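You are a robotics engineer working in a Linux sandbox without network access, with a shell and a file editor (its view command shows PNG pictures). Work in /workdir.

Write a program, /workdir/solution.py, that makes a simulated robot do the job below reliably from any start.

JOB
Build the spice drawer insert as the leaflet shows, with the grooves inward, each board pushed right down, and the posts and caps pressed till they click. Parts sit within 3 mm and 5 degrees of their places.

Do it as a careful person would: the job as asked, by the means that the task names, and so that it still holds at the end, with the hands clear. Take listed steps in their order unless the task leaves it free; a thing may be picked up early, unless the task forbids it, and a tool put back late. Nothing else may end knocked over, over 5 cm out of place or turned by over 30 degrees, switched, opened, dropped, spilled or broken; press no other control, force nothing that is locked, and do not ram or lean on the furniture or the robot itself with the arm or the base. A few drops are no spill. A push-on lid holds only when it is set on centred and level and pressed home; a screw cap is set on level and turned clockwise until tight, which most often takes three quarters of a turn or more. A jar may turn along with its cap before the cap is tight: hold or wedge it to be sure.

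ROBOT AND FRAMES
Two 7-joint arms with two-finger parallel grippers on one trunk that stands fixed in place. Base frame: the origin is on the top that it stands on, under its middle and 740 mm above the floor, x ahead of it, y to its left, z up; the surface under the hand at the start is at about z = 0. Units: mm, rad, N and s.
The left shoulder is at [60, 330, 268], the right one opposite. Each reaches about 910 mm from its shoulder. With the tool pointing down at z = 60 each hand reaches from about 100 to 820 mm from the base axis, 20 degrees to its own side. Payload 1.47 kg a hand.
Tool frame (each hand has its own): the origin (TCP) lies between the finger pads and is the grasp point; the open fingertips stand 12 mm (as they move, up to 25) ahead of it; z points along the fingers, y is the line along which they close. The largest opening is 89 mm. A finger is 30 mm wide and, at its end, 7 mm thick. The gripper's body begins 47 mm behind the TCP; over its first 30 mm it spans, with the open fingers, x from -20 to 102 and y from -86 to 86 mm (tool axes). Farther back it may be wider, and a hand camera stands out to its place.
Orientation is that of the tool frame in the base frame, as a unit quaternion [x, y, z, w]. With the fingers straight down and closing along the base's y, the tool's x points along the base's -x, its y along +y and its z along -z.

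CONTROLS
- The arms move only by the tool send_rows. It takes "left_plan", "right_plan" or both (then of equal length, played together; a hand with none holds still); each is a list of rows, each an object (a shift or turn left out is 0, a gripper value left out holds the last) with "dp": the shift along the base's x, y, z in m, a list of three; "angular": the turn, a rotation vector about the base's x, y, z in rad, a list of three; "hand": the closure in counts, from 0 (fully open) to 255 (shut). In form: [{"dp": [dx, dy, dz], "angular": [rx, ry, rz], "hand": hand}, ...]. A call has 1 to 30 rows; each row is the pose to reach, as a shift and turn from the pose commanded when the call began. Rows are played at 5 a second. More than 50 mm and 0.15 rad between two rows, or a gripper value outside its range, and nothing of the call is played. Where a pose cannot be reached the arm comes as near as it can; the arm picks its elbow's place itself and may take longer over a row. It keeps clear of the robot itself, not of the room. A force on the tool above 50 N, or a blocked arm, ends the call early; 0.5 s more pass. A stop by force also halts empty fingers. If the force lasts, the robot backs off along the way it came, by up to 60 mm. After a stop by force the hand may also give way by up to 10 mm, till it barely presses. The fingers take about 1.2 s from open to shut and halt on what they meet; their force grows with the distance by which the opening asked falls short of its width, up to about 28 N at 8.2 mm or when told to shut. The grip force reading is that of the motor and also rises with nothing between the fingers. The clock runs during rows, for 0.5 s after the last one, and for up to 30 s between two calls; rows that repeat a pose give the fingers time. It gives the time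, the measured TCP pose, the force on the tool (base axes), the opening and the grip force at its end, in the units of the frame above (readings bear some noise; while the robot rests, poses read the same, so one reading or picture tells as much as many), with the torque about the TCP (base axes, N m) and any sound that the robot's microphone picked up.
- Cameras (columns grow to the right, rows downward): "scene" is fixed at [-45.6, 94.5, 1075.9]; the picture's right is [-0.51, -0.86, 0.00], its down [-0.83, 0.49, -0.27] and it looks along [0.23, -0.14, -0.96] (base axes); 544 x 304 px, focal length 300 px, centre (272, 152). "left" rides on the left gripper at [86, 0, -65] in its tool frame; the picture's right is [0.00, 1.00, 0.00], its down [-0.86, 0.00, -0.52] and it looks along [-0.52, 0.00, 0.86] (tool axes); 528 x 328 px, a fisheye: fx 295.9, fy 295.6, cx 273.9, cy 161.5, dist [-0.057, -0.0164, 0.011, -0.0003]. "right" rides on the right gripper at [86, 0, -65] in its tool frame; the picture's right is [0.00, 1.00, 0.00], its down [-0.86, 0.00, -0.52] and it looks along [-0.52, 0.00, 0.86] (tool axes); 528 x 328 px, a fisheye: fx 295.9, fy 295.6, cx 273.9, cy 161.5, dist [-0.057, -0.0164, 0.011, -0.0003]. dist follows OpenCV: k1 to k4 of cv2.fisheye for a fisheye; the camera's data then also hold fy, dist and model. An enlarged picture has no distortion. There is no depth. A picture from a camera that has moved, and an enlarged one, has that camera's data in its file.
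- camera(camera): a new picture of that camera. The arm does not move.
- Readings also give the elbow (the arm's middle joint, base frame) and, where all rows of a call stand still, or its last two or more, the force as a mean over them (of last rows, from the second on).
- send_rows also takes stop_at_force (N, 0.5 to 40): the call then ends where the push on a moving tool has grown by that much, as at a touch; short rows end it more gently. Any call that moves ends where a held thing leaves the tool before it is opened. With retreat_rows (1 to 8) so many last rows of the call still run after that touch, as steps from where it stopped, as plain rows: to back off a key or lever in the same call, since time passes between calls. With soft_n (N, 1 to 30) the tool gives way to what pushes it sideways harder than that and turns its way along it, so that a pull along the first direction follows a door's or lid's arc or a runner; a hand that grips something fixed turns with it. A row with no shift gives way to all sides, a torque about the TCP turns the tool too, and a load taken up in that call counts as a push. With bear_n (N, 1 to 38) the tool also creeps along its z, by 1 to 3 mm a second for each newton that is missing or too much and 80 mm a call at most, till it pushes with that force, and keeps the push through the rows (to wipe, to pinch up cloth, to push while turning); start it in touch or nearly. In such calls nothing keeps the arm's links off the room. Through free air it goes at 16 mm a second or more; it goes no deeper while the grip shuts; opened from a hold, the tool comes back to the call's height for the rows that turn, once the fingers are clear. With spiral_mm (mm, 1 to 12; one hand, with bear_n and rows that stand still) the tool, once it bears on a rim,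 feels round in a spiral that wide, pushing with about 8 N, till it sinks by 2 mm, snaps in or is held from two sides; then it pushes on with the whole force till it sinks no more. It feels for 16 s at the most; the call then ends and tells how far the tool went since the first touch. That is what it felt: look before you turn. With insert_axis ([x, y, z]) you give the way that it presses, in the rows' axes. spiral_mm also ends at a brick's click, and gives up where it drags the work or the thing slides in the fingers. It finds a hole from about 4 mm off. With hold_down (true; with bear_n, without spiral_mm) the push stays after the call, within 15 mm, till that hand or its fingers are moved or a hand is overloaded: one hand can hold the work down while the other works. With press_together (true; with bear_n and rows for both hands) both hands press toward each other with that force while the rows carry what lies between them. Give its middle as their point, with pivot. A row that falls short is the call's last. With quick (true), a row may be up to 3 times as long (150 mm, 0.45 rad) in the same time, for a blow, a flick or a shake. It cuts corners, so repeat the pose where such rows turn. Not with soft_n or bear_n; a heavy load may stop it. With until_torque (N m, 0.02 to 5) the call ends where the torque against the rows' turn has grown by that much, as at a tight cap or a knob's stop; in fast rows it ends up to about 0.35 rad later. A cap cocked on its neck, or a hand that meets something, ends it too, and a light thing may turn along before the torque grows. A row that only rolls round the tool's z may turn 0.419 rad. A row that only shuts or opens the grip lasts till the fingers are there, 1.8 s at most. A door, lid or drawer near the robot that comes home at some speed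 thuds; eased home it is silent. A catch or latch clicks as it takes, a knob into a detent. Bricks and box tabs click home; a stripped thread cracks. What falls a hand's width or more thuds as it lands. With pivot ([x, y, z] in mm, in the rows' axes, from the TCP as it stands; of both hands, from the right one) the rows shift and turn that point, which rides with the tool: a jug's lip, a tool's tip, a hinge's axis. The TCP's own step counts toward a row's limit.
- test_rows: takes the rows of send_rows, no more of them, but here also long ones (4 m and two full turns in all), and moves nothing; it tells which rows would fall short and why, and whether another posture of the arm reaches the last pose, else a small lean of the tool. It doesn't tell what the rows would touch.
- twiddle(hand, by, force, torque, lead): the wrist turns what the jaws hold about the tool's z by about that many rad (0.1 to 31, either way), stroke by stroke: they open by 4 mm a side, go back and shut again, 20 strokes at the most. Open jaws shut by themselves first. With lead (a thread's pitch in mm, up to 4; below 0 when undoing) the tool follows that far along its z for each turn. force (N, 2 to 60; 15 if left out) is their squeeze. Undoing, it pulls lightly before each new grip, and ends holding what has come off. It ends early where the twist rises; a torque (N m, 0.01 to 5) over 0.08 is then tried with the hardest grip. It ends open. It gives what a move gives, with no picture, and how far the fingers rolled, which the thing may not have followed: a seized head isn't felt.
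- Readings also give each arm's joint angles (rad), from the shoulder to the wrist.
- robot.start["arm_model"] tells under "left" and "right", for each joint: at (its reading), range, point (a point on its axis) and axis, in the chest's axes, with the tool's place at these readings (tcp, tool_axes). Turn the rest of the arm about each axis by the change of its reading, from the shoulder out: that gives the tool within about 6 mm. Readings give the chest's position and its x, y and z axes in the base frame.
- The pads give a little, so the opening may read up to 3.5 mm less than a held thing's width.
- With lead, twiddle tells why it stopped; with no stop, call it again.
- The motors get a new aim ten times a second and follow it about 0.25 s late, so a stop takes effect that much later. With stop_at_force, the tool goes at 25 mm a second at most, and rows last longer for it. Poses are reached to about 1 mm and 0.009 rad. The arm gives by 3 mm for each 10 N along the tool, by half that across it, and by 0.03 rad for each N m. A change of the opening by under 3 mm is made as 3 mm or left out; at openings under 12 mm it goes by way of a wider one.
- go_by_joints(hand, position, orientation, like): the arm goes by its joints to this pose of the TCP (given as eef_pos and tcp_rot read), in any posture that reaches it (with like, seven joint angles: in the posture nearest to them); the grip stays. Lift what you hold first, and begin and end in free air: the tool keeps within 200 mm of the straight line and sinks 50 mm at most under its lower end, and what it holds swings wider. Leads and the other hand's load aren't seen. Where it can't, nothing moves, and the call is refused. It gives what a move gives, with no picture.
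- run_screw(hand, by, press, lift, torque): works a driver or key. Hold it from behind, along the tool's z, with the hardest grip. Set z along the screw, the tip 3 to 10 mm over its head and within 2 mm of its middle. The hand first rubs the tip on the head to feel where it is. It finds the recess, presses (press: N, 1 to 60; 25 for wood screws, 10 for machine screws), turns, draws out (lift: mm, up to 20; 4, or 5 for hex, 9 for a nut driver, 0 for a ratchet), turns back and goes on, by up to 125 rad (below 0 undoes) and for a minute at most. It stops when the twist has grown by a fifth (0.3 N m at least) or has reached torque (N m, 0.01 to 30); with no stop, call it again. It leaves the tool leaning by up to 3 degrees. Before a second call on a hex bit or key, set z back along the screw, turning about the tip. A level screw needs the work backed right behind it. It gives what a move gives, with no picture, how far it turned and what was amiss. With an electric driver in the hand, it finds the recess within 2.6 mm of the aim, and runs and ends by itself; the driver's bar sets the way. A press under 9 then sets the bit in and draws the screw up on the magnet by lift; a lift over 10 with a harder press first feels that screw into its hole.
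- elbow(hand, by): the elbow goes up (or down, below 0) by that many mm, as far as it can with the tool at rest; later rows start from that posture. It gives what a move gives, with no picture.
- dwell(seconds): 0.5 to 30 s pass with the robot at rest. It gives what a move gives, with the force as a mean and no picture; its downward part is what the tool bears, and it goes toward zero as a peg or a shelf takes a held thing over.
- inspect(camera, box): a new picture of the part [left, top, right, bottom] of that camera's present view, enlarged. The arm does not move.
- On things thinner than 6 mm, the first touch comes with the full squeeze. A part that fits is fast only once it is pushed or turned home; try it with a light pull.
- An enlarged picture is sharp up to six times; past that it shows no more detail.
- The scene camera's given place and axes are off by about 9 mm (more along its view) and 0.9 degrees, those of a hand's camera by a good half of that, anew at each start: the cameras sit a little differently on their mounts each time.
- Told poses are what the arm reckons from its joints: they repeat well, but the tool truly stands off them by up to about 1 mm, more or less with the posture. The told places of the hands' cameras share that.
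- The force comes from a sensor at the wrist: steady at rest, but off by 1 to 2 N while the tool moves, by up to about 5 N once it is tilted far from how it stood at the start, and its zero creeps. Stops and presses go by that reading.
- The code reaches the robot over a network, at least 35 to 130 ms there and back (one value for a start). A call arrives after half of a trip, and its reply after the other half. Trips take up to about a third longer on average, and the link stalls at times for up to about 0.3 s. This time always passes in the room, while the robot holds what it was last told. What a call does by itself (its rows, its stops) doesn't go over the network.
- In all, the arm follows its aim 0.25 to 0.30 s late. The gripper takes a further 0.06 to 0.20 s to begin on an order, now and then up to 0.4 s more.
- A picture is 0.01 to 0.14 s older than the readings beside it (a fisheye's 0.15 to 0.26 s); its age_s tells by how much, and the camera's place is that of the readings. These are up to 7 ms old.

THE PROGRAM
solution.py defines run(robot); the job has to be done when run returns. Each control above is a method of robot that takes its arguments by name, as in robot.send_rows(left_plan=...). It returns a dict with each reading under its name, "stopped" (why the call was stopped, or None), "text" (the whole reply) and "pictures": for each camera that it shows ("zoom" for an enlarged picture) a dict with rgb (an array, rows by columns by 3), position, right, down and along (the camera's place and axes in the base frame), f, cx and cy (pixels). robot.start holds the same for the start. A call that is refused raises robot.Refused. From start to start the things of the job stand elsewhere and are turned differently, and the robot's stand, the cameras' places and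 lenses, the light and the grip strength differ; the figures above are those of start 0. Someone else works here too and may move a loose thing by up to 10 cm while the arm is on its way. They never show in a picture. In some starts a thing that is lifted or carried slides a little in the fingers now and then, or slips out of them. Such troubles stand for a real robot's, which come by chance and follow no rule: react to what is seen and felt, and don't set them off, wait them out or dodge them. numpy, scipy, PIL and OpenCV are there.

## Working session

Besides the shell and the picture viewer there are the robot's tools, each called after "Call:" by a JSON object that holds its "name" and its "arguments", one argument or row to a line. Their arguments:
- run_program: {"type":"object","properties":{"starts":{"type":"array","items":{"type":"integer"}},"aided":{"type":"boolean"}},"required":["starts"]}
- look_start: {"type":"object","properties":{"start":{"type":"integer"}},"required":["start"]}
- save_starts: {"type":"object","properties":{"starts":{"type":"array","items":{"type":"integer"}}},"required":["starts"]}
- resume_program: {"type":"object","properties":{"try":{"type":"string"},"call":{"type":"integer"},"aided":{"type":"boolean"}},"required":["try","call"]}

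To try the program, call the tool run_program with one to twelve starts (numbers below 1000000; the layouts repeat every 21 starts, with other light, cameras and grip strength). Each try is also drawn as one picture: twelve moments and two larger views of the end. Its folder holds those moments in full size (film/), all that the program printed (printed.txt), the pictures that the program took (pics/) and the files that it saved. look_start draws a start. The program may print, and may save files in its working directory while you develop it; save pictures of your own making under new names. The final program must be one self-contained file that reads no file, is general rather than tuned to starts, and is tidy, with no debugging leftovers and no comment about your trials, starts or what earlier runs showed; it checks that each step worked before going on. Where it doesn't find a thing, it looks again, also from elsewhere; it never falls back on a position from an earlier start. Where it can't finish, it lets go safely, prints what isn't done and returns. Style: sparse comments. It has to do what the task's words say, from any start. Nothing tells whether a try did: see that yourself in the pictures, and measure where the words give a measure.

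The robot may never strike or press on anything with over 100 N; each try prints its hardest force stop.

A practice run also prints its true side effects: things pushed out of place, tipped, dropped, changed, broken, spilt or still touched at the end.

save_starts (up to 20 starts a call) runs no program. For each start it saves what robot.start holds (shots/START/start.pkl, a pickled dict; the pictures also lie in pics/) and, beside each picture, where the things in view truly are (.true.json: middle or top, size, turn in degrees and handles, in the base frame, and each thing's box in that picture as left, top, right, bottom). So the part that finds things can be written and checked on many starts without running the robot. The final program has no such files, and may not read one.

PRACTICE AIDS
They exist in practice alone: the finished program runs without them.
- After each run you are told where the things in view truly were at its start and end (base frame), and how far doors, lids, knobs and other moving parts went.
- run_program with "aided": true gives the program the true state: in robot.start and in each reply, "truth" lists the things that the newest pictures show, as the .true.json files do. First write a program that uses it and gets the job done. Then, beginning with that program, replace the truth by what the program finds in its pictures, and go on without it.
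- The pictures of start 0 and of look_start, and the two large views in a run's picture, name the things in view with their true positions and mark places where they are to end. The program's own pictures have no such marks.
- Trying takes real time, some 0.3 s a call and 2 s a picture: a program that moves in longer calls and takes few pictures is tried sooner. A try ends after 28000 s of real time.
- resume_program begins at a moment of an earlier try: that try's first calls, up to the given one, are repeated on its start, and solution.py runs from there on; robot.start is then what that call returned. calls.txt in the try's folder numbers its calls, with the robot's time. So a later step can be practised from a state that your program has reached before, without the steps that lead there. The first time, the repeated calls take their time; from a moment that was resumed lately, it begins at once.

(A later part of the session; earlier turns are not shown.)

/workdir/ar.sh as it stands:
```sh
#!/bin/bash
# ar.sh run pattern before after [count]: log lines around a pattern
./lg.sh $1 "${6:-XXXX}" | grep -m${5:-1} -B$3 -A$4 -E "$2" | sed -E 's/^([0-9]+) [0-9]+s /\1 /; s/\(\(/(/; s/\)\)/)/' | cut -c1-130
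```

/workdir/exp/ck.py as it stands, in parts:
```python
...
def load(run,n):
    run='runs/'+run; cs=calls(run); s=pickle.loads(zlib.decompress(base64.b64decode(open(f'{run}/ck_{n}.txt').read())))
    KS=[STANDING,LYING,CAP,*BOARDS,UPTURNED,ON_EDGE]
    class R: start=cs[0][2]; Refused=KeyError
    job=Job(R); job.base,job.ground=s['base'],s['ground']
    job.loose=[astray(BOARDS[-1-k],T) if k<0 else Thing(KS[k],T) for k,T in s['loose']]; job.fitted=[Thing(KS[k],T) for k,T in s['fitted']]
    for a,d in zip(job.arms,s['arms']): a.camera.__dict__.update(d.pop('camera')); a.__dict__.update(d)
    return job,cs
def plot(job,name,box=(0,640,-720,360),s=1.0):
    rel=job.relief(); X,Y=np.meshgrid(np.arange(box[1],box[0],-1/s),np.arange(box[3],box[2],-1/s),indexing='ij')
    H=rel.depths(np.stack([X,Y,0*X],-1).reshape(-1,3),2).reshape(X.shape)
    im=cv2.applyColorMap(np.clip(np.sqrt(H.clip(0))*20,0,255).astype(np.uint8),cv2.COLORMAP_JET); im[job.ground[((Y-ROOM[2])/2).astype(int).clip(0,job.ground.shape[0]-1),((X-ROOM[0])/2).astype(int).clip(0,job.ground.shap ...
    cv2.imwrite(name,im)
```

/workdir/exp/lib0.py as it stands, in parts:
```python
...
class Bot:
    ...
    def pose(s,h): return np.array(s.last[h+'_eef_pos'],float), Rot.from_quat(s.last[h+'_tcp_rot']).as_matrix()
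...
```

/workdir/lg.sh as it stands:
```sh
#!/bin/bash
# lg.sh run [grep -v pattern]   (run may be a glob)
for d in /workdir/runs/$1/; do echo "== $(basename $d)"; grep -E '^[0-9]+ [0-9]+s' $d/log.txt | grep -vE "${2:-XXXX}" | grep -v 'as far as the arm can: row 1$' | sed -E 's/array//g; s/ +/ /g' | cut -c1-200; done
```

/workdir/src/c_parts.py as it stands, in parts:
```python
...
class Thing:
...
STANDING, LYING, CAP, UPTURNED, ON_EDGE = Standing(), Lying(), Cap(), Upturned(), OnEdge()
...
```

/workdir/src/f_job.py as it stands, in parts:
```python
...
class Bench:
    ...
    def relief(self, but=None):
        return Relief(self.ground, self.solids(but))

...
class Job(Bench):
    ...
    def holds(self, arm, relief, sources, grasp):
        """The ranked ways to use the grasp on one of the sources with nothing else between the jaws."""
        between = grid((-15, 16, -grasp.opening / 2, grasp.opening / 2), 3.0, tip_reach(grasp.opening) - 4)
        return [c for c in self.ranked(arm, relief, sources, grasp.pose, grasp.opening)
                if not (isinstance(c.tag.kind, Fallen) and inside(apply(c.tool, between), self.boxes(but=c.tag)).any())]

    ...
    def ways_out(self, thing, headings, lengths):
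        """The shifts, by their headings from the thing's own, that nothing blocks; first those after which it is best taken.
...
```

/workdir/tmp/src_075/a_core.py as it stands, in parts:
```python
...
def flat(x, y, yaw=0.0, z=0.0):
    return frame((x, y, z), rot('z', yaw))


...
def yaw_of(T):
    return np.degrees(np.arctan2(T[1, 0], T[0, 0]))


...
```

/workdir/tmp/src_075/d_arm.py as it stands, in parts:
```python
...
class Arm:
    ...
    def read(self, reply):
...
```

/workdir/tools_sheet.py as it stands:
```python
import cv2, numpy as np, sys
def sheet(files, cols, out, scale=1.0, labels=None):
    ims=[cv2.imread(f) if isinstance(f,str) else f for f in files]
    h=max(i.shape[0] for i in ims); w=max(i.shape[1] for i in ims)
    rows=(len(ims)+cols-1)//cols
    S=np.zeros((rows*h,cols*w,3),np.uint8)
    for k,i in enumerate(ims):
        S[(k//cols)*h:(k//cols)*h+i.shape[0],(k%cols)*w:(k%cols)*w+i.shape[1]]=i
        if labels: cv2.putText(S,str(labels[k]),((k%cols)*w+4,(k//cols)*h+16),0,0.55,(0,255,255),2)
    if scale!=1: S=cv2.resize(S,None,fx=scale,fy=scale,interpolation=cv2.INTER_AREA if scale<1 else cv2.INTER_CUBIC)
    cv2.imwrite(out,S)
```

```bash
cd /workdir && ./ar.sh 077_start90 "STOP stopped" 22 14 1 "press|align|lower|track|rub"; echo; ./ar.sh 077_start73 "no clear way" 10 32 1 "press|align|lower|track|rub"
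```

```text
== 077_start90
55 cal left 4 [ 296.64 -187.3 12. ] 85.18 1.0 [ 0.85 -4.57 14.12 -9. 5.63 3.02]
82 cal right 6 [ 296.17 -187.59 12. ] 85.35 1.0 [-1.36 4.96 -0.44 6.09 -1.51 5.24]
82 loose [('capC', 4), ('long dividerB', 2), ('long sideB', 2), ('postL', 4), ('short dividerB', 3), ('short sideB', 2)]
82 STEP 0 post
82 room 132
85 plan right post 1 [2. 0.5 0.1] [313. 251.] [-100. 45. 0.] [-155. -45. 0.]
90 examine post 1 ([-2.22, 1.81, 0. ]), 2.3)
95 grip post 22 22.1 [-0.77 0.28 0.23] [ 0.1 -0.2 0. ]
96 STOP stopped in row 4 (right hand): the held thing left the tool; the commanded pose is now the measured one
96 SETBACK a post slipped out of the fingers
131 base [-0.26 -0.19 0. ] 0.0 [1.0, 1.0, 0.41]
131 loose [('capC', 4), ('long dividerB', 2), ('long sideB', 2), ('postL', 4), ('short dividerB', 3), ('short sideB', 2)]
131 STEP 0 post
135 plan left post 1 [0.5 2.1 0.1] [400. 319.] [-50. -30. -0.] [85. 60. -0.]
141 examine post 1 ([-1.45, 2.28, 0. ]), -1.3)
148 grip post 22 22.1 [ 0.03 0.29 -0.37] [ 0.2 -0.4 0.1]
193 plan right post 0 [0. 0.8 0. ] [ 292. -238.] [-125. -0. -0.] [-95. -0. -0.]
198 examine post 1 ([0.35, 0.17, 0.87]), 0.2)
203 grip post 22 22.1 [ 0.18 0.11 -0.07] [ 0.2 -0.5 -0.2]
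221 heard: snap
225 STEP 1 post
227 plan right post 0 [1. 0.5 0.1] [199. 267.] [-130. 52. 0.] [-155. -38. -0.]
229 STOP stopped in row 13 (left hand): the arm was blocked (arm near the other arm); the commanded pose is now the measured one

253 examine post 1 ([ 0.36, -0.69, 0. ]), 0.1)
258 grip post 22 21.9 [ 0.46 -0.01 0.66] [0.5 0.5 0.6]
268 plan right post 0 [0. 0.5 0. ] [ 309. -169.] [-153. -0. -0.] [177. -0. -0.]
273 examine post 1 ([0.56, 0.19, 0.69]), -0.1)
278 grip post 22 21.9 [-0.35 -0.16 0.43] [0.3 0.1 0.5]
284 held post [ 1 -1 2] yaw 0 tilt 0
288 held post [0 0 3] yaw 0 tilt 0
294 heard: snap
298 STEP 3 post
302 plan left post 0 [2.5 6.3 1.2] [573. 139.] [10. 45. -0.] [-123. -45. 0.]
317 SETBACK there is no clear way
319 STEP 3 post
321 plan left post 0 [5.5 6.3 1.2] [573. 139.] [10. 45. -0.] [-123. -45. 0.]
336 SETBACK there is no clear way
338 STEP 3 post
340 plan left post 0 [8.5 6.3 1.2] [573. 139.] [10. 45. -0.] [-123. -45. 0.]
355 SETBACK there is no clear way
360 skipped view [150. 212.47 325.92] 0
386 base [ 0.04 -0.68 0. ] 0.0 [1.0, 1.0, 0.54]
386 loose [('capC', 4), ('long dividerB', 2), ('long sideB', 2), ('postL', 1), ('short dividerB', 3), ('short sideB', 2)]
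386 STEP 3 post
390 plan left post 0 [11.5 6.2 1.2] [573. 139.] [10. 45. -0.] [-123. -45. -0.]
405 SETBACK there is no clear way
407 STEP 3 post
409 plan left post 0 [14.5 6.2 1.2] [573. 139.] [10. 45. -0.] [-123. -45. -0.]
424 SETBACK there is no clear way
426 STEP 3 post
428 plan left post 0 [ 1.5 0.5 20. ] [554. 136.] [-170. -0. -0.] [117. -0. -0.]
433 examine post 1 ([-1.76, -0.69, 0. ]), -4.4)
438 grip post 22 21.9 [ 0.03 -0.58 -0.08] [-0.3 -0.3 0.5]
450 plan right post 0 [2. 1. 0.4] [ 317. -186.] [-63. 45. -0.] [-123. -45. -0.]
455 examine post 1 ([-0.1 , -1.52, 0. ]), 0.1)
460 grip post 22 21.9 [-0.33 -0.45 -0.11] [0.8 0. 1.4]
470 plan right post 0 [0. 0.7 0.1] [ 304. -254.] [147. -0. -0.] [-93. -0. -0.]
475 examine post 1 ([ 0.37, 0.64, -0.23]), -0.4)
480 grip post 22 21.9 [-0.22 -0.22 -0.02] [0.8 0.3 1.2]
486 held post [1 1 1] yaw 0 tilt 0
490 held post [1 1 1] yaw 0 tilt 0
495 heard: snap
499 STEP 4 long side
501 plan right long side 0 [0. 3.1 1.3] [308. 19.] [-180. -0. -0.] [-93. -0. -0.]
510 grip long side 8 8.1 [ 0.11 -0.05 -0.54] [ 0.7 -0.3 1.8]
516 held long side [2 0 0] yaw 0 tilt 0
```

```bash
cd /workdir && ./ar.sh 077_start63 "no clear way" 10 30 1 "press|align|lower|track|rub"; cat tmp/q1.py tmp/q9.py
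```

```text
138 examine post 1 ([-0.12, 3.28, 0. ]), 1.0)
145 grip post 22 21.9 [-0.11 0.14 0. ] [ 0. -0.2 0.3]
155 left hand out of reach, approached as far as the arm can: row 12 (row 12: joint 6, 7 at its end (1 is at the shoulder); short 
174 plan right post 0 [1.2 0.6 0.6] [ 329. -248.] [147. -15. 0.] [177. -15. -0.]
179 examine post 1 ([-0.17, 0.93, -0.03]), -0.0)
184 grip post 22 21.9 [-0.24 0.12 -0.25] [ 0.2 -0.2 0. ]
199 heard: snap
203 STEP 2 post
218 plan left post 3 [1.5 4.2 1.2] [ 79. 187.] [15. 52. 0.] [-123. -38. 0.]
221 left hand out of reach, approached as far as the arm can: row 11 (row 11: the arm would meet the robot's body; short by 23.0 m
226 SETBACK there is no clear way
228 STEP 2 post
246 plan right post 12 [ 1. 0.7 20. ] [190. 270.] [-170. -0. -0.] [-153. -0. -0.]
252 examine post 1 ([-0.78, 3.26, 0. ]), -2.3)
257 grip post 22 21.9 [-0.33 -0.86 -0.57] [-0.1 -0.3 -0.1]
268 plan left post 0 [1.5 1. 1. ] [ 317. -202.] [ 27. -22. 0.] [147. 68. 0.]
274 examine post 1 ([-0.14, -0.76, 0. ]), -0.2)
281 grip post 22 21.9 [-0.49 -0.44 0.47] [-0.4 0. -0.2]
294 left hand out of reach, approached as far as the arm can: row 12 (row 12: joint 6, 7 at its end (1 is at the shoulder); short 
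313 plan right post 0 [0. 0.6 0.5] [ 324. -281.] [-123. -0. -0.] [-93. -0. -0.]
318 examine post 1 ([-0.97, 1.02, 0.32]), -0.7)
323 grip post 22 21.9 [0.52 0.37 0.11] [ 0. -0.1 0.1]
329 held post [-1 0 2] yaw 0 tilt 1
333 held post [-1 0 2] yaw 0 tilt 1
339 heard: snap
344 STEP 3 post
359 plan left post 3 [1.5 4.2 1.2] [ 79. 187.] [15. 52. 0.] [-123. -38. 0.]
362 left hand out of reach, approached as far as the arm can: row 11 (row 11: the arm would meet the robot's body; short by 24.0 m
367 SETBACK there is no clear way
369 STEP 3 post
395 plan left post 27 [ 4. 4. 20.5] [ 57. 182.] [ 15. -30. -0.] [-153. -30. 0.]
401 examine post 1 ([0.79, 0.7 , 0. ]), -0.3)
406 grip post 22 21.9 [0.27 0.02 0.29] [0.1 0. 0.5]
411 STOP stopped in row 1 (left hand): the held thing left the tool; the commanded pose is now the measured one
411 SETBACK a post slipped out of the fingers
444 base [-0.22 -0.57 0. ] -0.1 [0.95, 0.95, 0.95]
444 loose [('capC', 4), ('long dividerB', 2), ('long sideB', 2), ('postL', 1), ('short dividerB', 3), ('short sideB', 2)]
444 STEP 3 post
460 plan right post 2 [1. 1. 1.6] [ 87. 182.] [180. -22. -0.] [147. 68. 0.]
472 SETBACK there is no clear way
479 skipped view [150. 212.47 325.92] 0
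exec(open('/workdir/exp/data.py').read())
cs=calls(glob.glob('runs/'+sys.argv[1])[0])
for n in range(int(sys.argv[2]),int(sys.argv[3])+1):
    c=cs[n]
    if c[0] in('test_rows',): continue
    r=c[2]
    if not isinstance(r,dict): print(n,c[0],r); continue
    for a in ('left','right'):
        if a+'_plan' in c[1] or c[1].get('hand')==a or c[1].get('camera')==a:
            p=c[1].get(a+'_plan')
            T=frame(r[a+'_eef_pos'],Rotation.from_quat(r[a+'_tcp_rot']).as_matrix())
            print(n,c[0],a,len(p) if p else '',p[-1].get('hand','') if p else '',{k:v for k,v in c[1].items() if 'plan' not in k and k not in('camera','hand','box','like','orientation')},r[a+'_eef_pos'],np.round(wrist_angles(T)),'F',r[a+'_ft_force'],'T',r[a+'_wrist_torque'],'w',r[a+'_grip_width'],(r.get('stopped') or '')[:70],[l for l in r['text'].split('\n') if 'heard' in l])
exec(open('/workdir/exp/data.py').read())
cs=calls(glob.glob('runs/'+sys.argv[1])[0])
for n in range(int(sys.argv[2]),int(sys.argv[3])+1):
    c=cs[n]
    if c[0]!='test_rows': continue
    p=c[1].get('left_plan') or c[1].get('right_plan')
    t=c[2]['text'] if isinstance(c[2],dict) else c[2]
    print(n,len(p),np.round(np.array(p[0].get('dp',[0,0,0]))*1000),np.round(np.array(p[-1].get('dp',[0,0,0]))*1000),t.replace('\n',' ')[:230])
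```

```bash
cd /workdir && python tmp/q1.py 077_start90 222 250 2>&1 | cut -c1-260; ./lg.sh 077_start90 "press|align|lower|track|rub" | awk '$1>=229 && $1<=300' | cut -c1-170 | head -30
```

```text
222 send_rows right 1  {} [213.7, -45.3, 63.6] [-95.   0.   0.] F [0.6, 3.6, 10.6] T [-0.02, 0.06, -0.02] w 22.1  []
223 send_rows right 1  {} [213.6, -45.5, 63.6] [-95.   0.   0.] F [1.8, 2.1, 6.3] T [0.06, -0.01, 0.01] w 22.1  []
224 send_rows right 1 163 {} [213.4, -45.6, 63.6] [-95.   0.   0.] F [0.2, -0.5, -0.4] T [0.07, 0.01, 0.01] w 32.0  []
225 send_rows right 5  {} [211.5, -48.6, 129.7] [-95.   0.  -0.] F [-0.1, -0.5, -0.3] T [0.07, -0.02, 0.0] w 32.0  []
229 send_rows right 15 0 {} [199.4, 245.2, 172.2] [-127.   48.   -0.] F [-0.1, -0.3, -0.4] T [0.08, -0.01, 0.05] w 89.0 stopped in row 13 (left hand): the arm was blocked (arm near the other []
230 send_rows right 1 0 {} [201.1, 244.2, 171.5] [-128.   48.   -0.] F [0.2, -0.1, -0.3] T [0.05, 0.02, 0.04] w 89.0  []
231 send_rows right 7  {} [201.0, 244.2, 261.8] [-128.   48.   -0.] F [0.4, -0.2, -0.3] T [0.06, 0.03, 0.07] w 89.0  []
235 send_rows right 8 0 {} [315.2, 249.7, 100.7] [-100.   45.   -0.] F [0.3, -0.4, -0.2] T [0.08, 0.05, 0.06] w 89.0  []
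237 camera right   {} [315.1, 249.7, 100.6] [-100.   45.   -0.] F [0.3, -0.4, -0.2] T [0.09, 0.04, 0.05] w 89.0  []
238 inspect right   {} [315.1, 249.7, 100.6] [-100.   45.   -0.] F [0.3, -0.4, -0.2] T [0.09, 0.04, 0.05] w 89.0  []
240 send_rows right 1 134 {} [315.2, 249.7, 100.6] [-100.   45.   -0.] F [0.4, -0.3, -0.2] T [0.07, 0.05, 0.06] w 42.2  []
241 send_rows right 1  {} [313.3, 251.6, 72.3] [-98.  45.   0.] F [0.5, -0.4, -0.1] T [0.07, 0.07, 0.08] w 42.2  []
242 send_rows right 9  {'stop_at_force': 6} [313.4, 251.6, 30.7] [-98.  45.   0.] F [0.4, -0.4, -0.2] T [0.08, 0.05, 0.05] w 42.2  []
243 send_rows right 1 255 {} [312.9, 251.7, 30.5] [-98.  45.  -0.] F [0.4, -0.2, -0.4] T [0.07, 0.05, 0.06] w 22.1  []
244 send_rows right 4  {} [312.5, 251.8, 60.8] [-98.  45.  -0.] F [0.4, -0.4, -0.7] T [0.09, 0.05, 0.07] w 22.1  []
247 send_rows right 16  {} [315.1, -179.6, 112.8] [-155.  -45.    0.] F [0.1, -0.7, -0.9] T [0.06, 0.03, -0.09] w 22.1  []
248 send_rows right 13  {'stop_at_force': 2.5} [315.2, -178.8, 69.2] [-155.  -45.    0.] F [0.3, -1.3, 0.6] T [0.07, 0.04, -0.1] w 22.1 stopped in row 11 (right hand): the force on the tool changed by as mu []
249 send_rows right 1 163 {} [315.1, -178.8, 69.1] [-155.  -45.    0.] F [0.0, -0.9, -0.2] T [0.09, 0.0, -0.09] w 32.3  []
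250 send_rows right 5  {} [314.9, -179.4, 139.7] [-155.  -45.    0.] F [0.1, -1.0, -0.2] T [0.09, 0.01, -0.12] w 32.3  []
229 288s STOP stopped in row 13 (left hand): the arm was blocked (arm near the other arm); the commanded pose is now the measured one
229 288s SETBACK stopped in row 13 (left hand): the arm was blocked (arm near the other arm); the commanded pose is now the measured one
231 291s STEP 1 post
233 291s plan right post 0 [2. 0.5 0.1] [313. 251.] [-100. 45. 0.] [-155. -45. -0.]
238 296s examine post 1 (([-2.53, 1.58, 0. ]), 2.5)
243 303s grip post 22 22.1 [ 0.4 -0.74 -0.08] [ 0.4 -0.2 -0.4]
252 314s plan right post 0 [2.5 0.5 0. ] [ 302. -185.] [-155. -30. -0.] [175. -30. 0.]
257 317s examine post 1 (([2.53, 0.25, 0.45]), -0.4)
262 325s grip post 22 22.1 [ 0.42 -0.27 -0.39] [ 0.2 -1. -0.5]
268 329s held post [0 0 2] yaw 0 tilt 0
272 334s held post [0 0 3] yaw 0 tilt 0
277 339s heard: snap
281 344s STEP 2 post
283 344s plan right post 0 [1. 0.5 0.1] [199. 267.] [-130. 52. 0.] [-155. -38. -0.]
286 354s right hand out of reach, approached as far as the arm can: row 12 (row 12: the arm would meet the other arm; short by 4.0 mm and 0.017 rad)
291 361s SETBACK there is no clear way
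293 363s STEP 2 post
```

```bash
cd /workdir && python tmp/q1.py 077_start73 298 322 2>&1 | cut -c1-200; python tmp/q9.py 077_start73 298 322 | cut -c1-280
```

```text
298 send_rows right 5  {} [393.6, -308.3, 130.4] [177.   0.   0.] F [0.5, 0.3, 0.6] T [-0.06, 0.07, 0.0] w 32.1  []
300 send_rows right 12  {} [290.3, -509.5, 329.4] [-130.    0.   -0.] F [0.7, 0.3, 0.5] T [-0.06, 0.12, -0.01] w 32.1  []
312 send_rows left 7  {} [330.2, 329.6, 359.8] [90.  0. -0.] F [-0.5, -0.1, 0.4] T [0.01, -0.07, -0.01] w 88.8  []
313 go_by_joints left   {'position': [330.0, 330.0, 360.0]} [330.0, 330.0, 360.3] [90.  0. -0.] F [-1.0, -0.2, 0.3] T [0.03, -0.14, -0.01] w 88.8  []
318 send_rows left 1 0 {} [330.1, 330.0, 360.6] [90.  0. -0.] F [-0.8, -0.2, 0.2] T [0.03, -0.13, -0.01] w 88.8  []
319 send_rows left 1  {} [330.0, 330.1, 365.4] [90.  0. -0.] F [-1.0, -0.1, 0.4] T [0.02, -0.13, -0.01] w 88.8  []
299 13 [0. 0. 8.] [-103. -201.  200.] every row is in reach
301 22 [0. 0. 0.] [ 283. -372. -239.] every row is in reach
302 30 [0. 0. 0.] [  30. -662. -202.] every row is in reach
303 20 [0. 0. 0.] [ 283. -372. -229.] left hand would fall short: row 19, 20 (row 19: the arm is stretched; short by 23.0 mm and 0.105 rad; another posture of the arm reaches the last pose)
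304 28 [0. 0. 0.] [ 283. -372. -229.] left hand would fall short: row 22, 23, 24, 25, 26, 27, 28 (row 22: the arm is stretched; short by 24.0 mm and 0.105 rad; another posture of the arm reaches the last pose)
305 30 [0. 0. 0.] [ 283. -372. -229.] left hand would fall short: row 28, 29, 30 (row 28: the arm is stretched; short by 21.0 mm and 0.0 rad; another posture of the arm reaches the last pose)
306 30 [0. 0. 0.] [ 283. -372. -229.] left hand would fall short: row 26, 27, 28, 29, 30 (row 26: the arm is stretched; short by 9.0 mm and 0.0 rad; another posture of the arm reaches the last pose)
307 20 [0. 0. 0.] [ 283. -372. -239.] left hand would fall short: row 19, 20 (row 19: the arm is stretched; short by 23.0 mm and 0.105 rad; another posture of the arm reaches the last pose)
308 28 [0. 0. 0.] [ 283. -372. -239.] left hand would fall short: row 22, 23, 24, 25, 26, 27, 28 (row 22: the arm is stretched; short by 24.0 mm and 0.105 rad; another posture of the arm reaches the last pose)
309 30 [0. 0. 0.] [ 283. -372. -239.] left hand would fall short: row 28, 29, 30 (row 28: the arm is stretched; short by 21.0 mm and 0.0 rad; another posture of the arm reaches the last pose)
310 30 [0. 0. 0.] [ 283. -372. -239.] left hand would fall short: row 26, 27, 28, 29, 30 (row 26: the arm is stretched; short by 9.0 mm and 0.0 rad; another posture of the arm reaches the last pose)
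311 9 [0. 0. 0.] [  40. -180.   30.] every row is in reach
314 16 [0. 0. 0.] [ 244. -191. -270.] left hand would fall short: row 15, 16 (row 15: the arm is stretched; short by 18.0 mm and 0.087 rad; another posture of the arm reaches the last pose)
315 23 [0. 0. 0.] [ 244. -191. -270.] left hand would fall short: row 17, 18, 19, 20, 21, 22, 23 (row 17: the arm is stretched; short by 18.0 mm and 0.105 rad; another posture of the arm reaches the last pose)
316 30 [0. 0. 0.] [ 244. -191. -270.] left hand would fall short: row 27, 28, 29, 30 (row 27: the arm is stretched; short by 13.0 mm and 0.0 rad; another posture of the arm reaches the last pose)
317 30 [0. 0. 0.] [ 244. -191. -270.] left hand would fall short: row 25, 26, 27, 28, 29, 30 (row 25: the arm is stretched; short by 11.0 mm and 0.0 rad; another posture of the arm reaches the last pose)
320 18 [0. 0. 0.] [ 244. -191. -275.] every row is in reach
321 30 [0. 0. 0.] [ -10. -482. -238.] every row is in reach
322 16 [0. 0. 0.] [ 244. -191. -265.] left hand would fall short: row 15, 16 (row 15: the arm is stretched; short by 18.0 mm and 0.087 rad; another posture of the arm reaches the last pose)
```

```bash
cd /workdir; for s in 90 91 86; do ./lg.sh 077_start$s "press|align|lower|track|rub|held|skipped|STEP|base |loose|heard|grip" | tail -n 42 | sed -E 's/^([0-9]+) [0-9]+s /\1 /' | cut -c1-120; done
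```

```text
1563 identify OnEdge 1.7 0.39 0.86 -77
1563 examine cap 1 [ 1.41 -1.53 0. ]
1563 SETBACK a cap lies another way up
1567 plan right cap 0 [0. 3. 0.8] [ 199. -454.] [103. -25. 0.] [-150. 35. -0.]
1576 identify OnEdge 1.76 0.54 0.91 103
1576 examine cap 1 [-1.4 3.14 0. ]
1578 plan right cap 0 [ 2. 14.4 8.5] [ 196. -442.] [-77. -0. -0.] [-77. -0. -0.]
1578 SETBACK no cap can be taken
1614 plan right cap 0 [3.8 2.1 0. ] [ 195. -450.] [-90. 45. -0.] [-169. 45. 0.]
1619 identify OnEdge 1.78 0.33 0.96 -77
1619 examine cap 1 [ 2.05 -2.14 0. ]
1619 SETBACK a cap lies another way up
1654 plan right cap 0 [4.2 1.7 0. ] [ 197. -445.] [180. -15. -0.] [-139. -15. 0.]
1659 identify OnEdge 1.67 0.42 0.66 101
1659 examine cap 1 [0.3 0.73 0. ]
1659 SETBACK a cap lies another way up
1663 plan right cap 0 [ 2. 14. 8.2] [ 196. -444.] [-79. -0. -0.] [-79. -0. -0.]
1663 SETBACK no cap can be taken
1698 plan right cap 0 [6.8 2.1 0. ] [ 196. -450.] [-90. 45. -0.] [-154. 45. 0.]
1703 identify OnEdge 1.67 0.33 0.94 -77
1703 examine cap 1 [ 1.36 -1.91 0. ]
1703 SETBACK a cap lies another way up
1742 plan right cap 1 [8.5 0.5 0. ] [ 197. -444.] [180. -30. -0.] [-139. -30. 0.]
1747 identify OnEdge 0.94 0.3 0.5 105
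1747 identify OnEdge 1.72 0.34 0.86 -77
1747 examine cap 1 [ 1.4 -2.11 0. ]
1747 SETBACK a cap lies another way up
1751 plan right cap 0 [0. 3. 0.8] [ 199. -454.] [103. -25. -0.] [-150. 35. -0.]
1760 identify OnEdge 1.76 0.54 0.91 103
1760 examine cap 1 [-1.43 3.93 0. ]
1762 plan right cap 0 [ 2. 14.4 8.6] [ 195. -442.] [-77. -0. -0.] [-77. -0. -0.]
1762 SETBACK no cap can be taken
1815 plan left cap 7 [5.5 6. 0. ] [ 196. -443.] [60. 30. -0.] [131. 30. 0.]
1824 identify OnEdge 1.41 0.45 0.83 -78
1824 examine cap 1 [ 3.05 -0.52 0. ]
1824 SETBACK a cap lies another way up
1895 plan right cap 4 [9.8 2.1 0. ] [ 196. -451.] [-90. 45. -0.] [-169. 45. -0.]
1900 identify OnEdge 1.77 0.33 0.94 -77
1900 examine cap 1 [ 1.42 -0.58 0. ]
1900 SETBACK a cap lies another way up
1900 TROUBLE a cap lies another way up
1904 real 2731 s, cpu 304 s
1269 identify Cap 0.99 0.0 0.0 90
1269 examine cap 0 None
1269 SETBACK a cap is not where it was
1306 plan right cap 1 [3.8 3.8 0.5] [ 206. -288.] [-60. 45. 0.] [-19. 45. -0.]
1311 identify OnEdge 1.71 0.31 1.0 57
1311 examine cap 1 [1.84 1.55 0. ]
1311 SETBACK a cap lies another way up
1349 plan left cap 1 [6.3 3.7 0. ] [ 200. -292.] [75. -0. -0.] [101. -0. -0.]
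1355 identify Cap 1.13 0.55 0.43 75
1355 identify OnEdge 1.31 0.55 0.83 57
1355 examine cap 1 [0.44 2.47 0. ]
1355 SETBACK a cap lies another way up
1357 left hand out of reach, approached as far as the arm can: row 5 (row 5: the arm would meet the other arm; short by 
1379 drag cap [ 203.23 -279.84 0. ] False 240 [ 25.05 -48.96 0. ]
1382 dragged [ 223.78 -326.94 51.45] [ 0.1 0.3 -0.1]
1388 plan left cap 0 [5. 7. 4.3] [ 228. -329.] [-123. -0. -0.] [-123. -0. -0.]
1388 SETBACK no cap can be taken
1429 plan left cap 2 [3. 4. 0.] [ 214. -296.] [75. -0. -0.] [86. -0. -0.]
1435 identify OnEdge 3.11 0.36 0.99 30
1435 examine cap 1 [2.25 2.77 0. ]
1435 SETBACK a cap lies another way up
1437 left hand out of reach, approached as far as the arm can: row 6 (row 6: the arm would meet the other arm; short by 
1488 plan left cap 0 [6.3 1.1 0. ] [ 214. -285.] [90. -0. -0.] [101. -0. -0.]
1494 identify OnEdge 1.07 0.42 1.0 30
1494 examine cap 1 [2.57 2.15 0. ]
1494 SETBACK a cap lies another way up
1496 left hand out of reach, approached as far as the arm can: row 5 (row 5: the arm would meet the other arm; short by 
1498 plan left cap 0 [5. 2.2 2. ] [ 217. -293.] [-150. -0. -0.] [-150. -0. -0.]
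1498 SETBACK no cap can be taken
1500 left hand out of reach, approached as far as the arm can: row 1 (row 1: the arm would meet the other arm; short by 
1547 plan left cap 1 [7.2 0.5 0. ] [ 215. -296.] [90. 15. -0.] [86. 15. 0.]
1553 identify OnEdge 1.07 0.39 0.96 30
1553 examine cap 1 [1.31 3.1 0. ]
1553 SETBACK a cap lies another way up
1555 left hand out of reach, approached as far as the arm can: row 5 (row 5: the arm would meet the other arm; short by 
1610 plan right cap 1 [5.5 3.4 0. ] [ 216. -297.] [135. -30. 0.] [-94. -30. 0.]
1615 identify OnEdge 1.17 0.37 0.57 -151
1615 identify OnEdge 1.11 0.27 0.97 30
1615 examine cap 1 [3.11 1.8 0. ]
1615 SETBACK a cap lies another way up
1615 TROUBLE a cap lies another way up
1619 real 2504 s, cpu 233 s
825 plan right cap 0 [0. 0.5 0. ] [ 170. -584.] [90. -0. -0.] [-144. -0. -0.]
830 identify Cap 1.03 1.0 0 90
830 examine cap 1 [ 0.48 -1.35 0. ]
840 DROPPED cap [ 241.03 -502.4 74.1 ]
840 SETBACK a cap was let go
876 plan right cap 0 [1.2 0.5 0. ] [ 102. -532.] [ 90. -15. -0.] [-144. -15. -0.]
881 identify Cap 1.14 1.0 0 90
881 examine cap 1 [-0.35 -0.84 0. ]
891 DROPPED cap [ 246.51 -506.49 77.98]
891 SETBACK a cap was let go
927 plan right cap 0 [3. 0.5 0. ] [ 398. -582.] [180. -0. -0.] [-144. -0. -0.]
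932 identify Cap 1.05 1.0 0 180
932 examine cap 1 [-0.5 -0.79 0. ]
942 DROPPED cap [ 389.63 -555.1 56.45]
942 SETBACK a cap was let go
977 plan right cap 0 [3.3 0.5 0. ] [ 410. -598.] [180. -0. -0.] [-129. -0. -0.]
982 identify Upturned 0.14 0.95 0 180
982 examine cap 1 [-0.39 -1.25 0. ]
982 SETBACK a cap lies another way up
986 plan right cap 0 [0. 0.5 0.4] [ 382. -599.] [180. 60. -0.] [150. -30. -0.]
991 identify Upturned 0.12 1.0 0 180
991 examine cap 1 [-0.64 0.31 0. ]
1005 plan right cap 0 [0. 3.5 0.5] [ 370. -534.] [150. 32. -0.] [150. -28. -0.]
1010 identify OnEdge 1.45 0.5 1.0 150
1010 examine cap 1 [-0.88 0.36 0. ]
1024 plan right cap 0 [3.3 0.5 0. ] [ 331. -575.] [150. -0. -0.] [-129. -0. -0.]
1029 identify Cap 1.02 0.95 0 150
1029 examine cap 1 [4.91 1.49 0. ]
1072 plan right cap 2 [2.5 0.5 2. ] [ 460. -538.] [180. 30. -0.] [-54. 30. 0.]
1077 identify Cap 0.9 0.97 0 180
1077 examine cap 1 [ 0.33 -0.66 0. ]
1114 plan right cap 0 [0. 0.6 0. ] [ 244. -514.] [180. -0. -0.] [-174. -0. -0.]
1119 identify Cap 1.01 0.98 0 180
1119 examine cap 1 [0.12 0.12 0. ]
1161 home cap -1.4 27.9 True
1221 SETBACK no cap can be taken
1311 SETBACK no cap can be taken
1401 SETBACK no cap can be taken
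1490 SETBACK no cap can be taken
1580 SETBACK no cap can be taken
1580 TROUBLE no cap can be taken
1584 real 2340 s, cpu 203 s
```

```bash
cd /workdir && ./lg.sh 077_start86 "press|align|lower|track|rub|held|heard|grip" | awk '$1>=942 && $1<=978 || $1>=1160 && $1<=1312' | sed -E 's/^([0-9]+) [0-9]+s /\1 /' | cut -c1-140; cat exp/ck.py | head -40; ls runs/077_start86 | tr '\n' ' '; cat exp/data.py
```

```text
942 DROPPED cap [ 389.63 -555.1 56.45]
942 SETBACK a cap was let go
949 skipped view [150. 212.47 325.92] 0
975 base [0.4 0.01 0. ] 0.1 [0.88, 0.88, 0.12]
975 loose [('capC', 4)]
975 STEP 13 cap
977 plan right cap 0 [3.3 0.5 0. ] [ 410. -598.] [180. -0. -0.] [-129. -0. -0.]
1161 home cap -1.4 27.9 True
1163 STEP 16 cap
1221 SETBACK no cap can be taken
1253 base [-0.2 0.18 0. ] 0.0 [0.87, 0.87, 0.45]
1253 loose [('capC', 1)]
1253 STEP 16 cap
1311 SETBACK no cap can be taken
# load(run, n): a Job at that checkpoint, with no robot
exec(open('/workdir/exp/data.py').read())
import base64,zlib
def log(*a,data=None): pass
def load(run,n):
    run='runs/'+run; cs=calls(run); s=pickle.loads(zlib.decompress(base64.b64decode(open(f'{run}/ck_{n}.txt').read())))
    KS=[STANDING,LYING,CAP,*BOARDS,UPTURNED,ON_EDGE]
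    class R: start=cs[0][2]; Refused=KeyError
    job=Job(R); job.base,job.ground=s['base'],s['ground']
    job.loose=[astray(BOARDS[-1-k],T) if k<0 else Thing(KS[k],T) for k,T in s['loose']]; job.fitted=[Thing(KS[k],T) for k,T in s['fitted']]
    for a,d in zip(job.arms,s['arms']): a.camera.__dict__.update(d.pop('camera')); a.__dict__.update(d)
    return job,cs
def plot(job,name,box=(0,640,-720,360),s=1.0):
    rel=job.relief(); X,Y=np.meshgrid(np.arange(box[1],box[0],-1/s),np.arange(box[3],box[2],-1/s),indexing='ij')
    H=rel.depths(np.stack([X,Y,0*X],-1).reshape(-1,3),2).reshape(X.shape)
    im=cv2.applyColorMap(np.clip(np.sqrt(H.clip(0))*20,0,255).astype(np.uint8),cv2.COLORMAP_JET); im[job.ground[((Y-ROOM[2])/2).astype(int).clip(0,job.ground.shape[0]-1),((X-ROOM[0])/2).astype(int).clip(0,job.ground.shape[1]-1)]<0]=0
    cv2.imwrite(name,im)
calls.pkl calls.txt ck_1003.txt ck_1022.txt ck_1059.txt ck_1105.txt ck_1149.txt ck_1163.txt ck_1253.txt ck_132.txt ck_1343.txt ck_1432.txt ck_1522.txt ck_212.txt ck_274.txt ck_351.txt ck_402.txt ck_455.txt ck_508.txt ck_556.txt ck_602.txt ck_651.txt ck_700.txt ck_748.txt ck_762.txt ck_809.txt ck_82.txt ck_823.txt ck_874.txt ck_925.txt ck_975.txt ck_984.txt data.pkl film film.png log.txt pics printed.txt solution.py import sys,glob,pickle,time,os
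sys.path.insert(0,'/workdir')
for _f in sorted(glob.glob('/workdir/src/*.py')): exec(compile(open(_f).read(),_f,'exec'))
from tools_sheet import sheet
np.set_printoptions(precision=2, suppress=True, linewidth=220)
def calls(run):
    f=open(run+'/calls.pkl','rb'); out=[]
    while True:
        try: c=pickle.load(f)
        except Exception: return out
        if c[0]=='skip': out+=[out[0]]*c[1]; continue
        if isinstance(c[2],dict):
            if 'left_grip_width' in c[2]: last=c[2]
            else: c[2].update({k:v for k,v in last.items() if k.startswith(('left_','right_'))})
        out.append(c)
def pic(p): return dict(p,rgb=cv2.imdecode(p['rgb'],1))
def view_of(c,cams):
    n,kw,r=c; cam=kw['camera']; p=r['pictures'].get('zoom') or r['pictures'][cam]
    v=View(pic(p),cams[cam],r[cam+'_grip_width']); v.name=cam; v.truth=r.get('truth'); return v
TAGS='Rcal0 Rcal1 Rcal2 Rcal3 Rcal4 Rlong Rshort Rcap0 Rcap1 Lpost0 Lpost1 Lcal0 Lcal1 Lcal2'.split()
def survey(i):
    cs=calls(f'/workdir/runs/01{2 if i<10 else 3}_start{i}'); out={}; k=-1; cams={'left':Camera(),'right':Camera()}
    for c in cs:
        if c[0]=='camera': k+=1; out[TAGS[k]]=view_of(c,cams); out[TAGS[k]].zooms=[]
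        if c[0]=='inspect': out[TAGS[k]].zooms.append(view_of(c,cams))
    return out
def truth(V,name):
    out={}
    for v in V.values():
        for t in v.truth:
            if t['name']==name: out[tuple(t['centre'])]=t
    return list(out.values())
def ortho(v,x0,x1,y0,y1,res,z=0,image=None):
    X,Y=np.meshgrid(np.arange(x1,x0,-res),np.arange(y1,y0,-res),indexing='ij')
    P=np.stack([X,Y,0*X+z],-1); uv=v.px(P)
    return v.sample(v.rgb if image is None else image,uv),v.inside(uv)&~hidden(v.eye,P,v.blockers,2),P
def bgr(im): return np.ascontiguousarray(np.clip(im,0,255).astype(np.uint8)[...,::-1])
def draw(v,outline,T,scale=1,im=None,col=(0,0,255)):
    if im is None: im=cv2.resize(bgr(v.rgb),None,fx=scale,fy=scale,interpolation=cv2.INTER_CUBIC)
    for u in v.px(apply(T,outline.P)):
        if np.abs(u).max()<3000: cv2.circle(im,tuple(np.round(((u+.5)*scale-.5)*16).astype(int)),12,col,-1,cv2.LINE_AA,4)
    return im
def rectified(v,T,w,h,res,tick=1,gain=1.0):
    """picture on plane z=0 of frame T; x right, y up"""
    X,Y=np.meshgrid(np.arange(-w,w,res)+res/2,np.arange(h,-h,-res)-res/2)
    P=apply(T,np.stack([X,Y,0*X],-1)); im=bgr(v.sample(v.rgb,v.px(P))*gain)
    H,W=im.shape[:2]
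    for k in range(-int(w),int(w)+1,tick):
        x=int(round((k+w)/res)); cv2.line(im,(x,H-1),(x,H-(14 if k%5==0 else 6)),(0,255,255) if k else (0,0,255),1)
    for k in range(-int(h),int(h)+1,tick):
        y=int(round((h-k)/res)); cv2.line(im,(0,y),(14 if k%5==0 else 6,y),(0,255,255) if k else (0,0,255),1)
    return im
def profile(v,T,a,b,half=0.5,kind='bright',res=0.05):
    a,b=np.array(a,float),np.array(b,float); L=norm(b-a); u=(b-a)/L; n=np.cross(u,(0,0,1))
    s=np.arange(0,L,res); P=a+s[:,None,None]*u+np.linspace(-half,half,9)[:,None]*n
    y=v.sample(v[kind],v.px(apply(T,P))).mean(1); d=gaussian_filter1d(y,3,order=1)/res
    pk=[k for k in range(1,len(s)-1) if abs(d[k])>=abs(d[k-1]) and abs(d[k])>abs(d[k+1]) and abs(d[k])>0.15*np.abs(d).max()]
    return [(round(float((a+s[k]*u)@u),2),round(float(d[k]),2)) for k in pk]
def log(*a,**k): pass
def records(run):
    f=open(run+'/data.pkl','rb'); out=[]
    while True:
        try: out.append(pickle.load(f))
        except Exception: return out
def view_at(cs,n,mounts):
    while cs[n][0] not in ('camera','inspect'): n-=1
    cams={}
    for k,(m,t) in mounts.items(): cams[k]=Camera(); cams[k].mount=m; cams[k].table=t
    return view_of(cs[n],cams)
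KINDS={'Standing':STANDING,'Lying':LYING,'Cap':CAP}
```

```bash
cd /workdir && grep -n "def match" -A42 src/b_see.py; grep -n "def scan" -A12 src/b_see.py; grep -n "black" src/b_see.py
```

```text
136:def match(image, seen, P, cores, rims, yaws, apart, count=1):
137-    """Places on a level grid where the image is high within all cores and low in all rims, as (score, pose)."""
138-    res = P[0, 1, 0] - P[0, 0, 0]
139-    half = int(max(norm(p).max() for p in cores + rims) / res) + 1
140-    seen = seen.astype(np.float32)
141-    best, turn = np.full(seen.shape, -1.0), np.zeros(seen.shape)
142-
143-    def mean(kernel, unseen):
144-        weight = cv2.filter2D(seen, -1, kernel / kernel.sum(), borderType=cv2.BORDER_CONSTANT)
145-        total = cv2.filter2D(image * seen, -1, kernel / kernel.sum(), borderType=cv2.BORDER_CONSTANT)
146-        return np.where(weight > 0.5, total / np.maximum(weight, 0.5), unseen)
147-
148-    for yaw in yaws:
149-        outside = 1 - stencil(cores, yaw, res, half)
150-        score = (np.min([mean(stencil([p], yaw, res, half), -9) for p in cores], 0)
151-                 - np.max([mean(stencil([p], yaw, res, half) * outside, 9) for p in rims], 0))
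152-        turn, best = np.where(score > best, yaw, turn), np.maximum(score, best)
153-    found = []
154-    for _ in range(count):
155-        k = np.unravel_index(best.argmax(), best.shape)
156-        if best[k] > 0:
157-            found.append((float(best[k]), flat(P[k][0], P[k][1], turn[k], P[k][2])))
158-        best[norm(P[..., :2] - P[k][:2]) < apart] = -1
159-    return found
160-
161-
162-def scan(view, kind, area, res, z, *args):
163-    """Matches on a level plane in one of the view's maps, with the grey feet of the arms' columns blanked out."""
164-    P = grid(area, res, z)
165-    x, y, _ = np.moveaxis(view.eye + (P - view.eye) * (view.eye[2] - 8) / (view.eye[2] - z), -1, 0)
166-    clear = np.hypot(x - COLUMN[0], np.abs(y) - COLUMN[1]) > 66
167-    return match(view.sample(view[kind], view.px(P)) * clear, view.shows(P), P, *args)
168-
169-
170-class Outline:
171-    """Points on a thing's edges, with the edge's direction and the side on which the picture is higher."""
172-
173-    def __init__(self, kind):
174-        self.kind = kind
175-        self.P, self.along, self.high = np.zeros((3, 0, 3))
176-
177-    def line(self, a, b, high, step, trim=0.0):
178-        a, b = np.array(a, float), np.array(b, float)
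162:def scan(view, kind, area, res, z, *args):
163-    """Matches on a level plane in one of the view's maps, with the grey feet of the arms' columns blanked out."""
164-    P = grid(area, res, z)
165-    x, y, _ = np.moveaxis(view.eye + (P - view.eye) * (view.eye[2] - 8) / (view.eye[2] - z), -1, 0)
166-    clear = np.hypot(x - COLUMN[0], np.abs(y) - COLUMN[1]) > 66
167-    return match(view.sample(view[kind], view.px(P)) * clear, view.shows(P), P, *args)
168-
169-
170-class Outline:
171-    """Points on a thing's edges, with the edge's direction and the side on which the picture is higher."""
172-
173-    def __init__(self, kind):
174-        self.kind = kind
98:            self.maps = dict(wood=wood, table=table, metal=grey * (1 - wood) * (1 - dark), black=grey * (1 - wood) * dark,
```

```bash
cd /workdir && cat > tmp/q86.py <<'EOF'
exec(open('/workdir/exp/ck.py').read())
job,cs=load('077_start86',1253)
plot(job,'tmp/m86.png',(20,480,-620,-160),1.5)
t=job.loose[0]; print(type(t.kind).__name__,t.pose[:3,3],yaw_of(t.pose))
rel=job.relief()
for kind,poses in ((CAP,[t.pose]),(ON_EDGE,[flat(225,-329,y) for y in range(0,360,30)])):
    for T in poses:
        th=Thing(kind,T); job.loose=[th]; rel=job.relief()
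        out=[]
        for arm in job.arms:
            out.append([len(job.holds(arm,rel,[(0,T@turn,th) for turn in kind.turns],g)) for g in kind.grasps])
        print(type(kind).__name__,round(yaw_of(T)),out)
job.loose=[t]
print([(h,np.round(s)) for h,s in job.ways_out(t,range(0,360,30),(25,55,85))][:6])
EOF
python tmp/q86.py; python tmp/q9.py 077_start86 1164 1221 | cut -c1-200 | awk 'NR%4==1'; ls runs/077_start86/pics | tail -40 | grep png | tr '\n' ' '
```

```text
Cap [ 220.77 -327.32    0.  ] 0.0
Cap 0 [[0, 0, 0, 0, 0, 0, 0, 0, 0, 0, 0, 0, 0, 0, 0, 0], [0, 0, 0, 0, 0, 0, 0, 0, 0, 0, 0, 0, 0, 0, 0, 0]]
OnEdge 0 [[0, 0, 0, 0, 0], [0, 0, 0, 0, 0]]
OnEdge 30 [[0, 0, 0, 0, 0], [0, 0, 0, 0, 0]]
OnEdge 60 [[0, 0, 0, 0, 0], [0, 0, 0, 0, 0]]
OnEdge 90 [[0, 0, 0, 0, 0], [0, 0, 0, 0, 0]]
OnEdge 120 [[0, 0, 0, 0, 0], [0, 0, 0, 0, 0]]
OnEdge 150 [[0, 0, 0, 0, 0], [0, 0, 0, 0, 0]]
OnEdge 180 [[0, 0, 0, 0, 0], [0, 0, 0, 0, 0]]
OnEdge -150 [[0, 0, 0, 0, 0], [0, 0, 0, 0, 0]]
OnEdge -120 [[0, 0, 0, 0, 0], [0, 0, 0, 0, 0]]
OnEdge -90 [[0, 0, 0, 0, 0], [1, 0, 0, 0, 0]]
OnEdge -60 [[0, 0, 0, 0, 0], [0, 0, 0, 0, 0]]
OnEdge -30 [[0, 0, 0, 0, 0], [0, 0, 0, 0, 0]]
[(300, array([ 43., -74.,   0.])), (330, array([ 48., -28.,   0.])), (240, array([-13., -22.,   0.])), (330, array([ 74., -43.,   0.])), (300, array([ 28., -48.,   0.])), (210, array([-22., -13.,   0.]))]
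1164 15 [0. 0. 5.] [-62.  -4. 192.] every row is in reach
1177 3 [0. 0. 0.] [ 0. -0. -1.] every row is in reach
1192 9 [0. 0. 0.] [ -39. -181.  -35.] every row is in reach
1204 9 [0. 0. 0.] [ 40. 180.  30.] every row is in reach
1217 3 [0. 0. 0.] [ 1. -1. -0.] every row is in reach
882_right.png 883_zoom.png 902_left.png 906_left.png 912_right.png 916_right.png 920_right.png 924_right.png 928_right.png 935_right.png 936_zoom.png 954_left.png 958_left.png 964_right.png 968_right.png 972_right.png 976_right.png 981_right.png 987_right.png 988_zoom.png 
```

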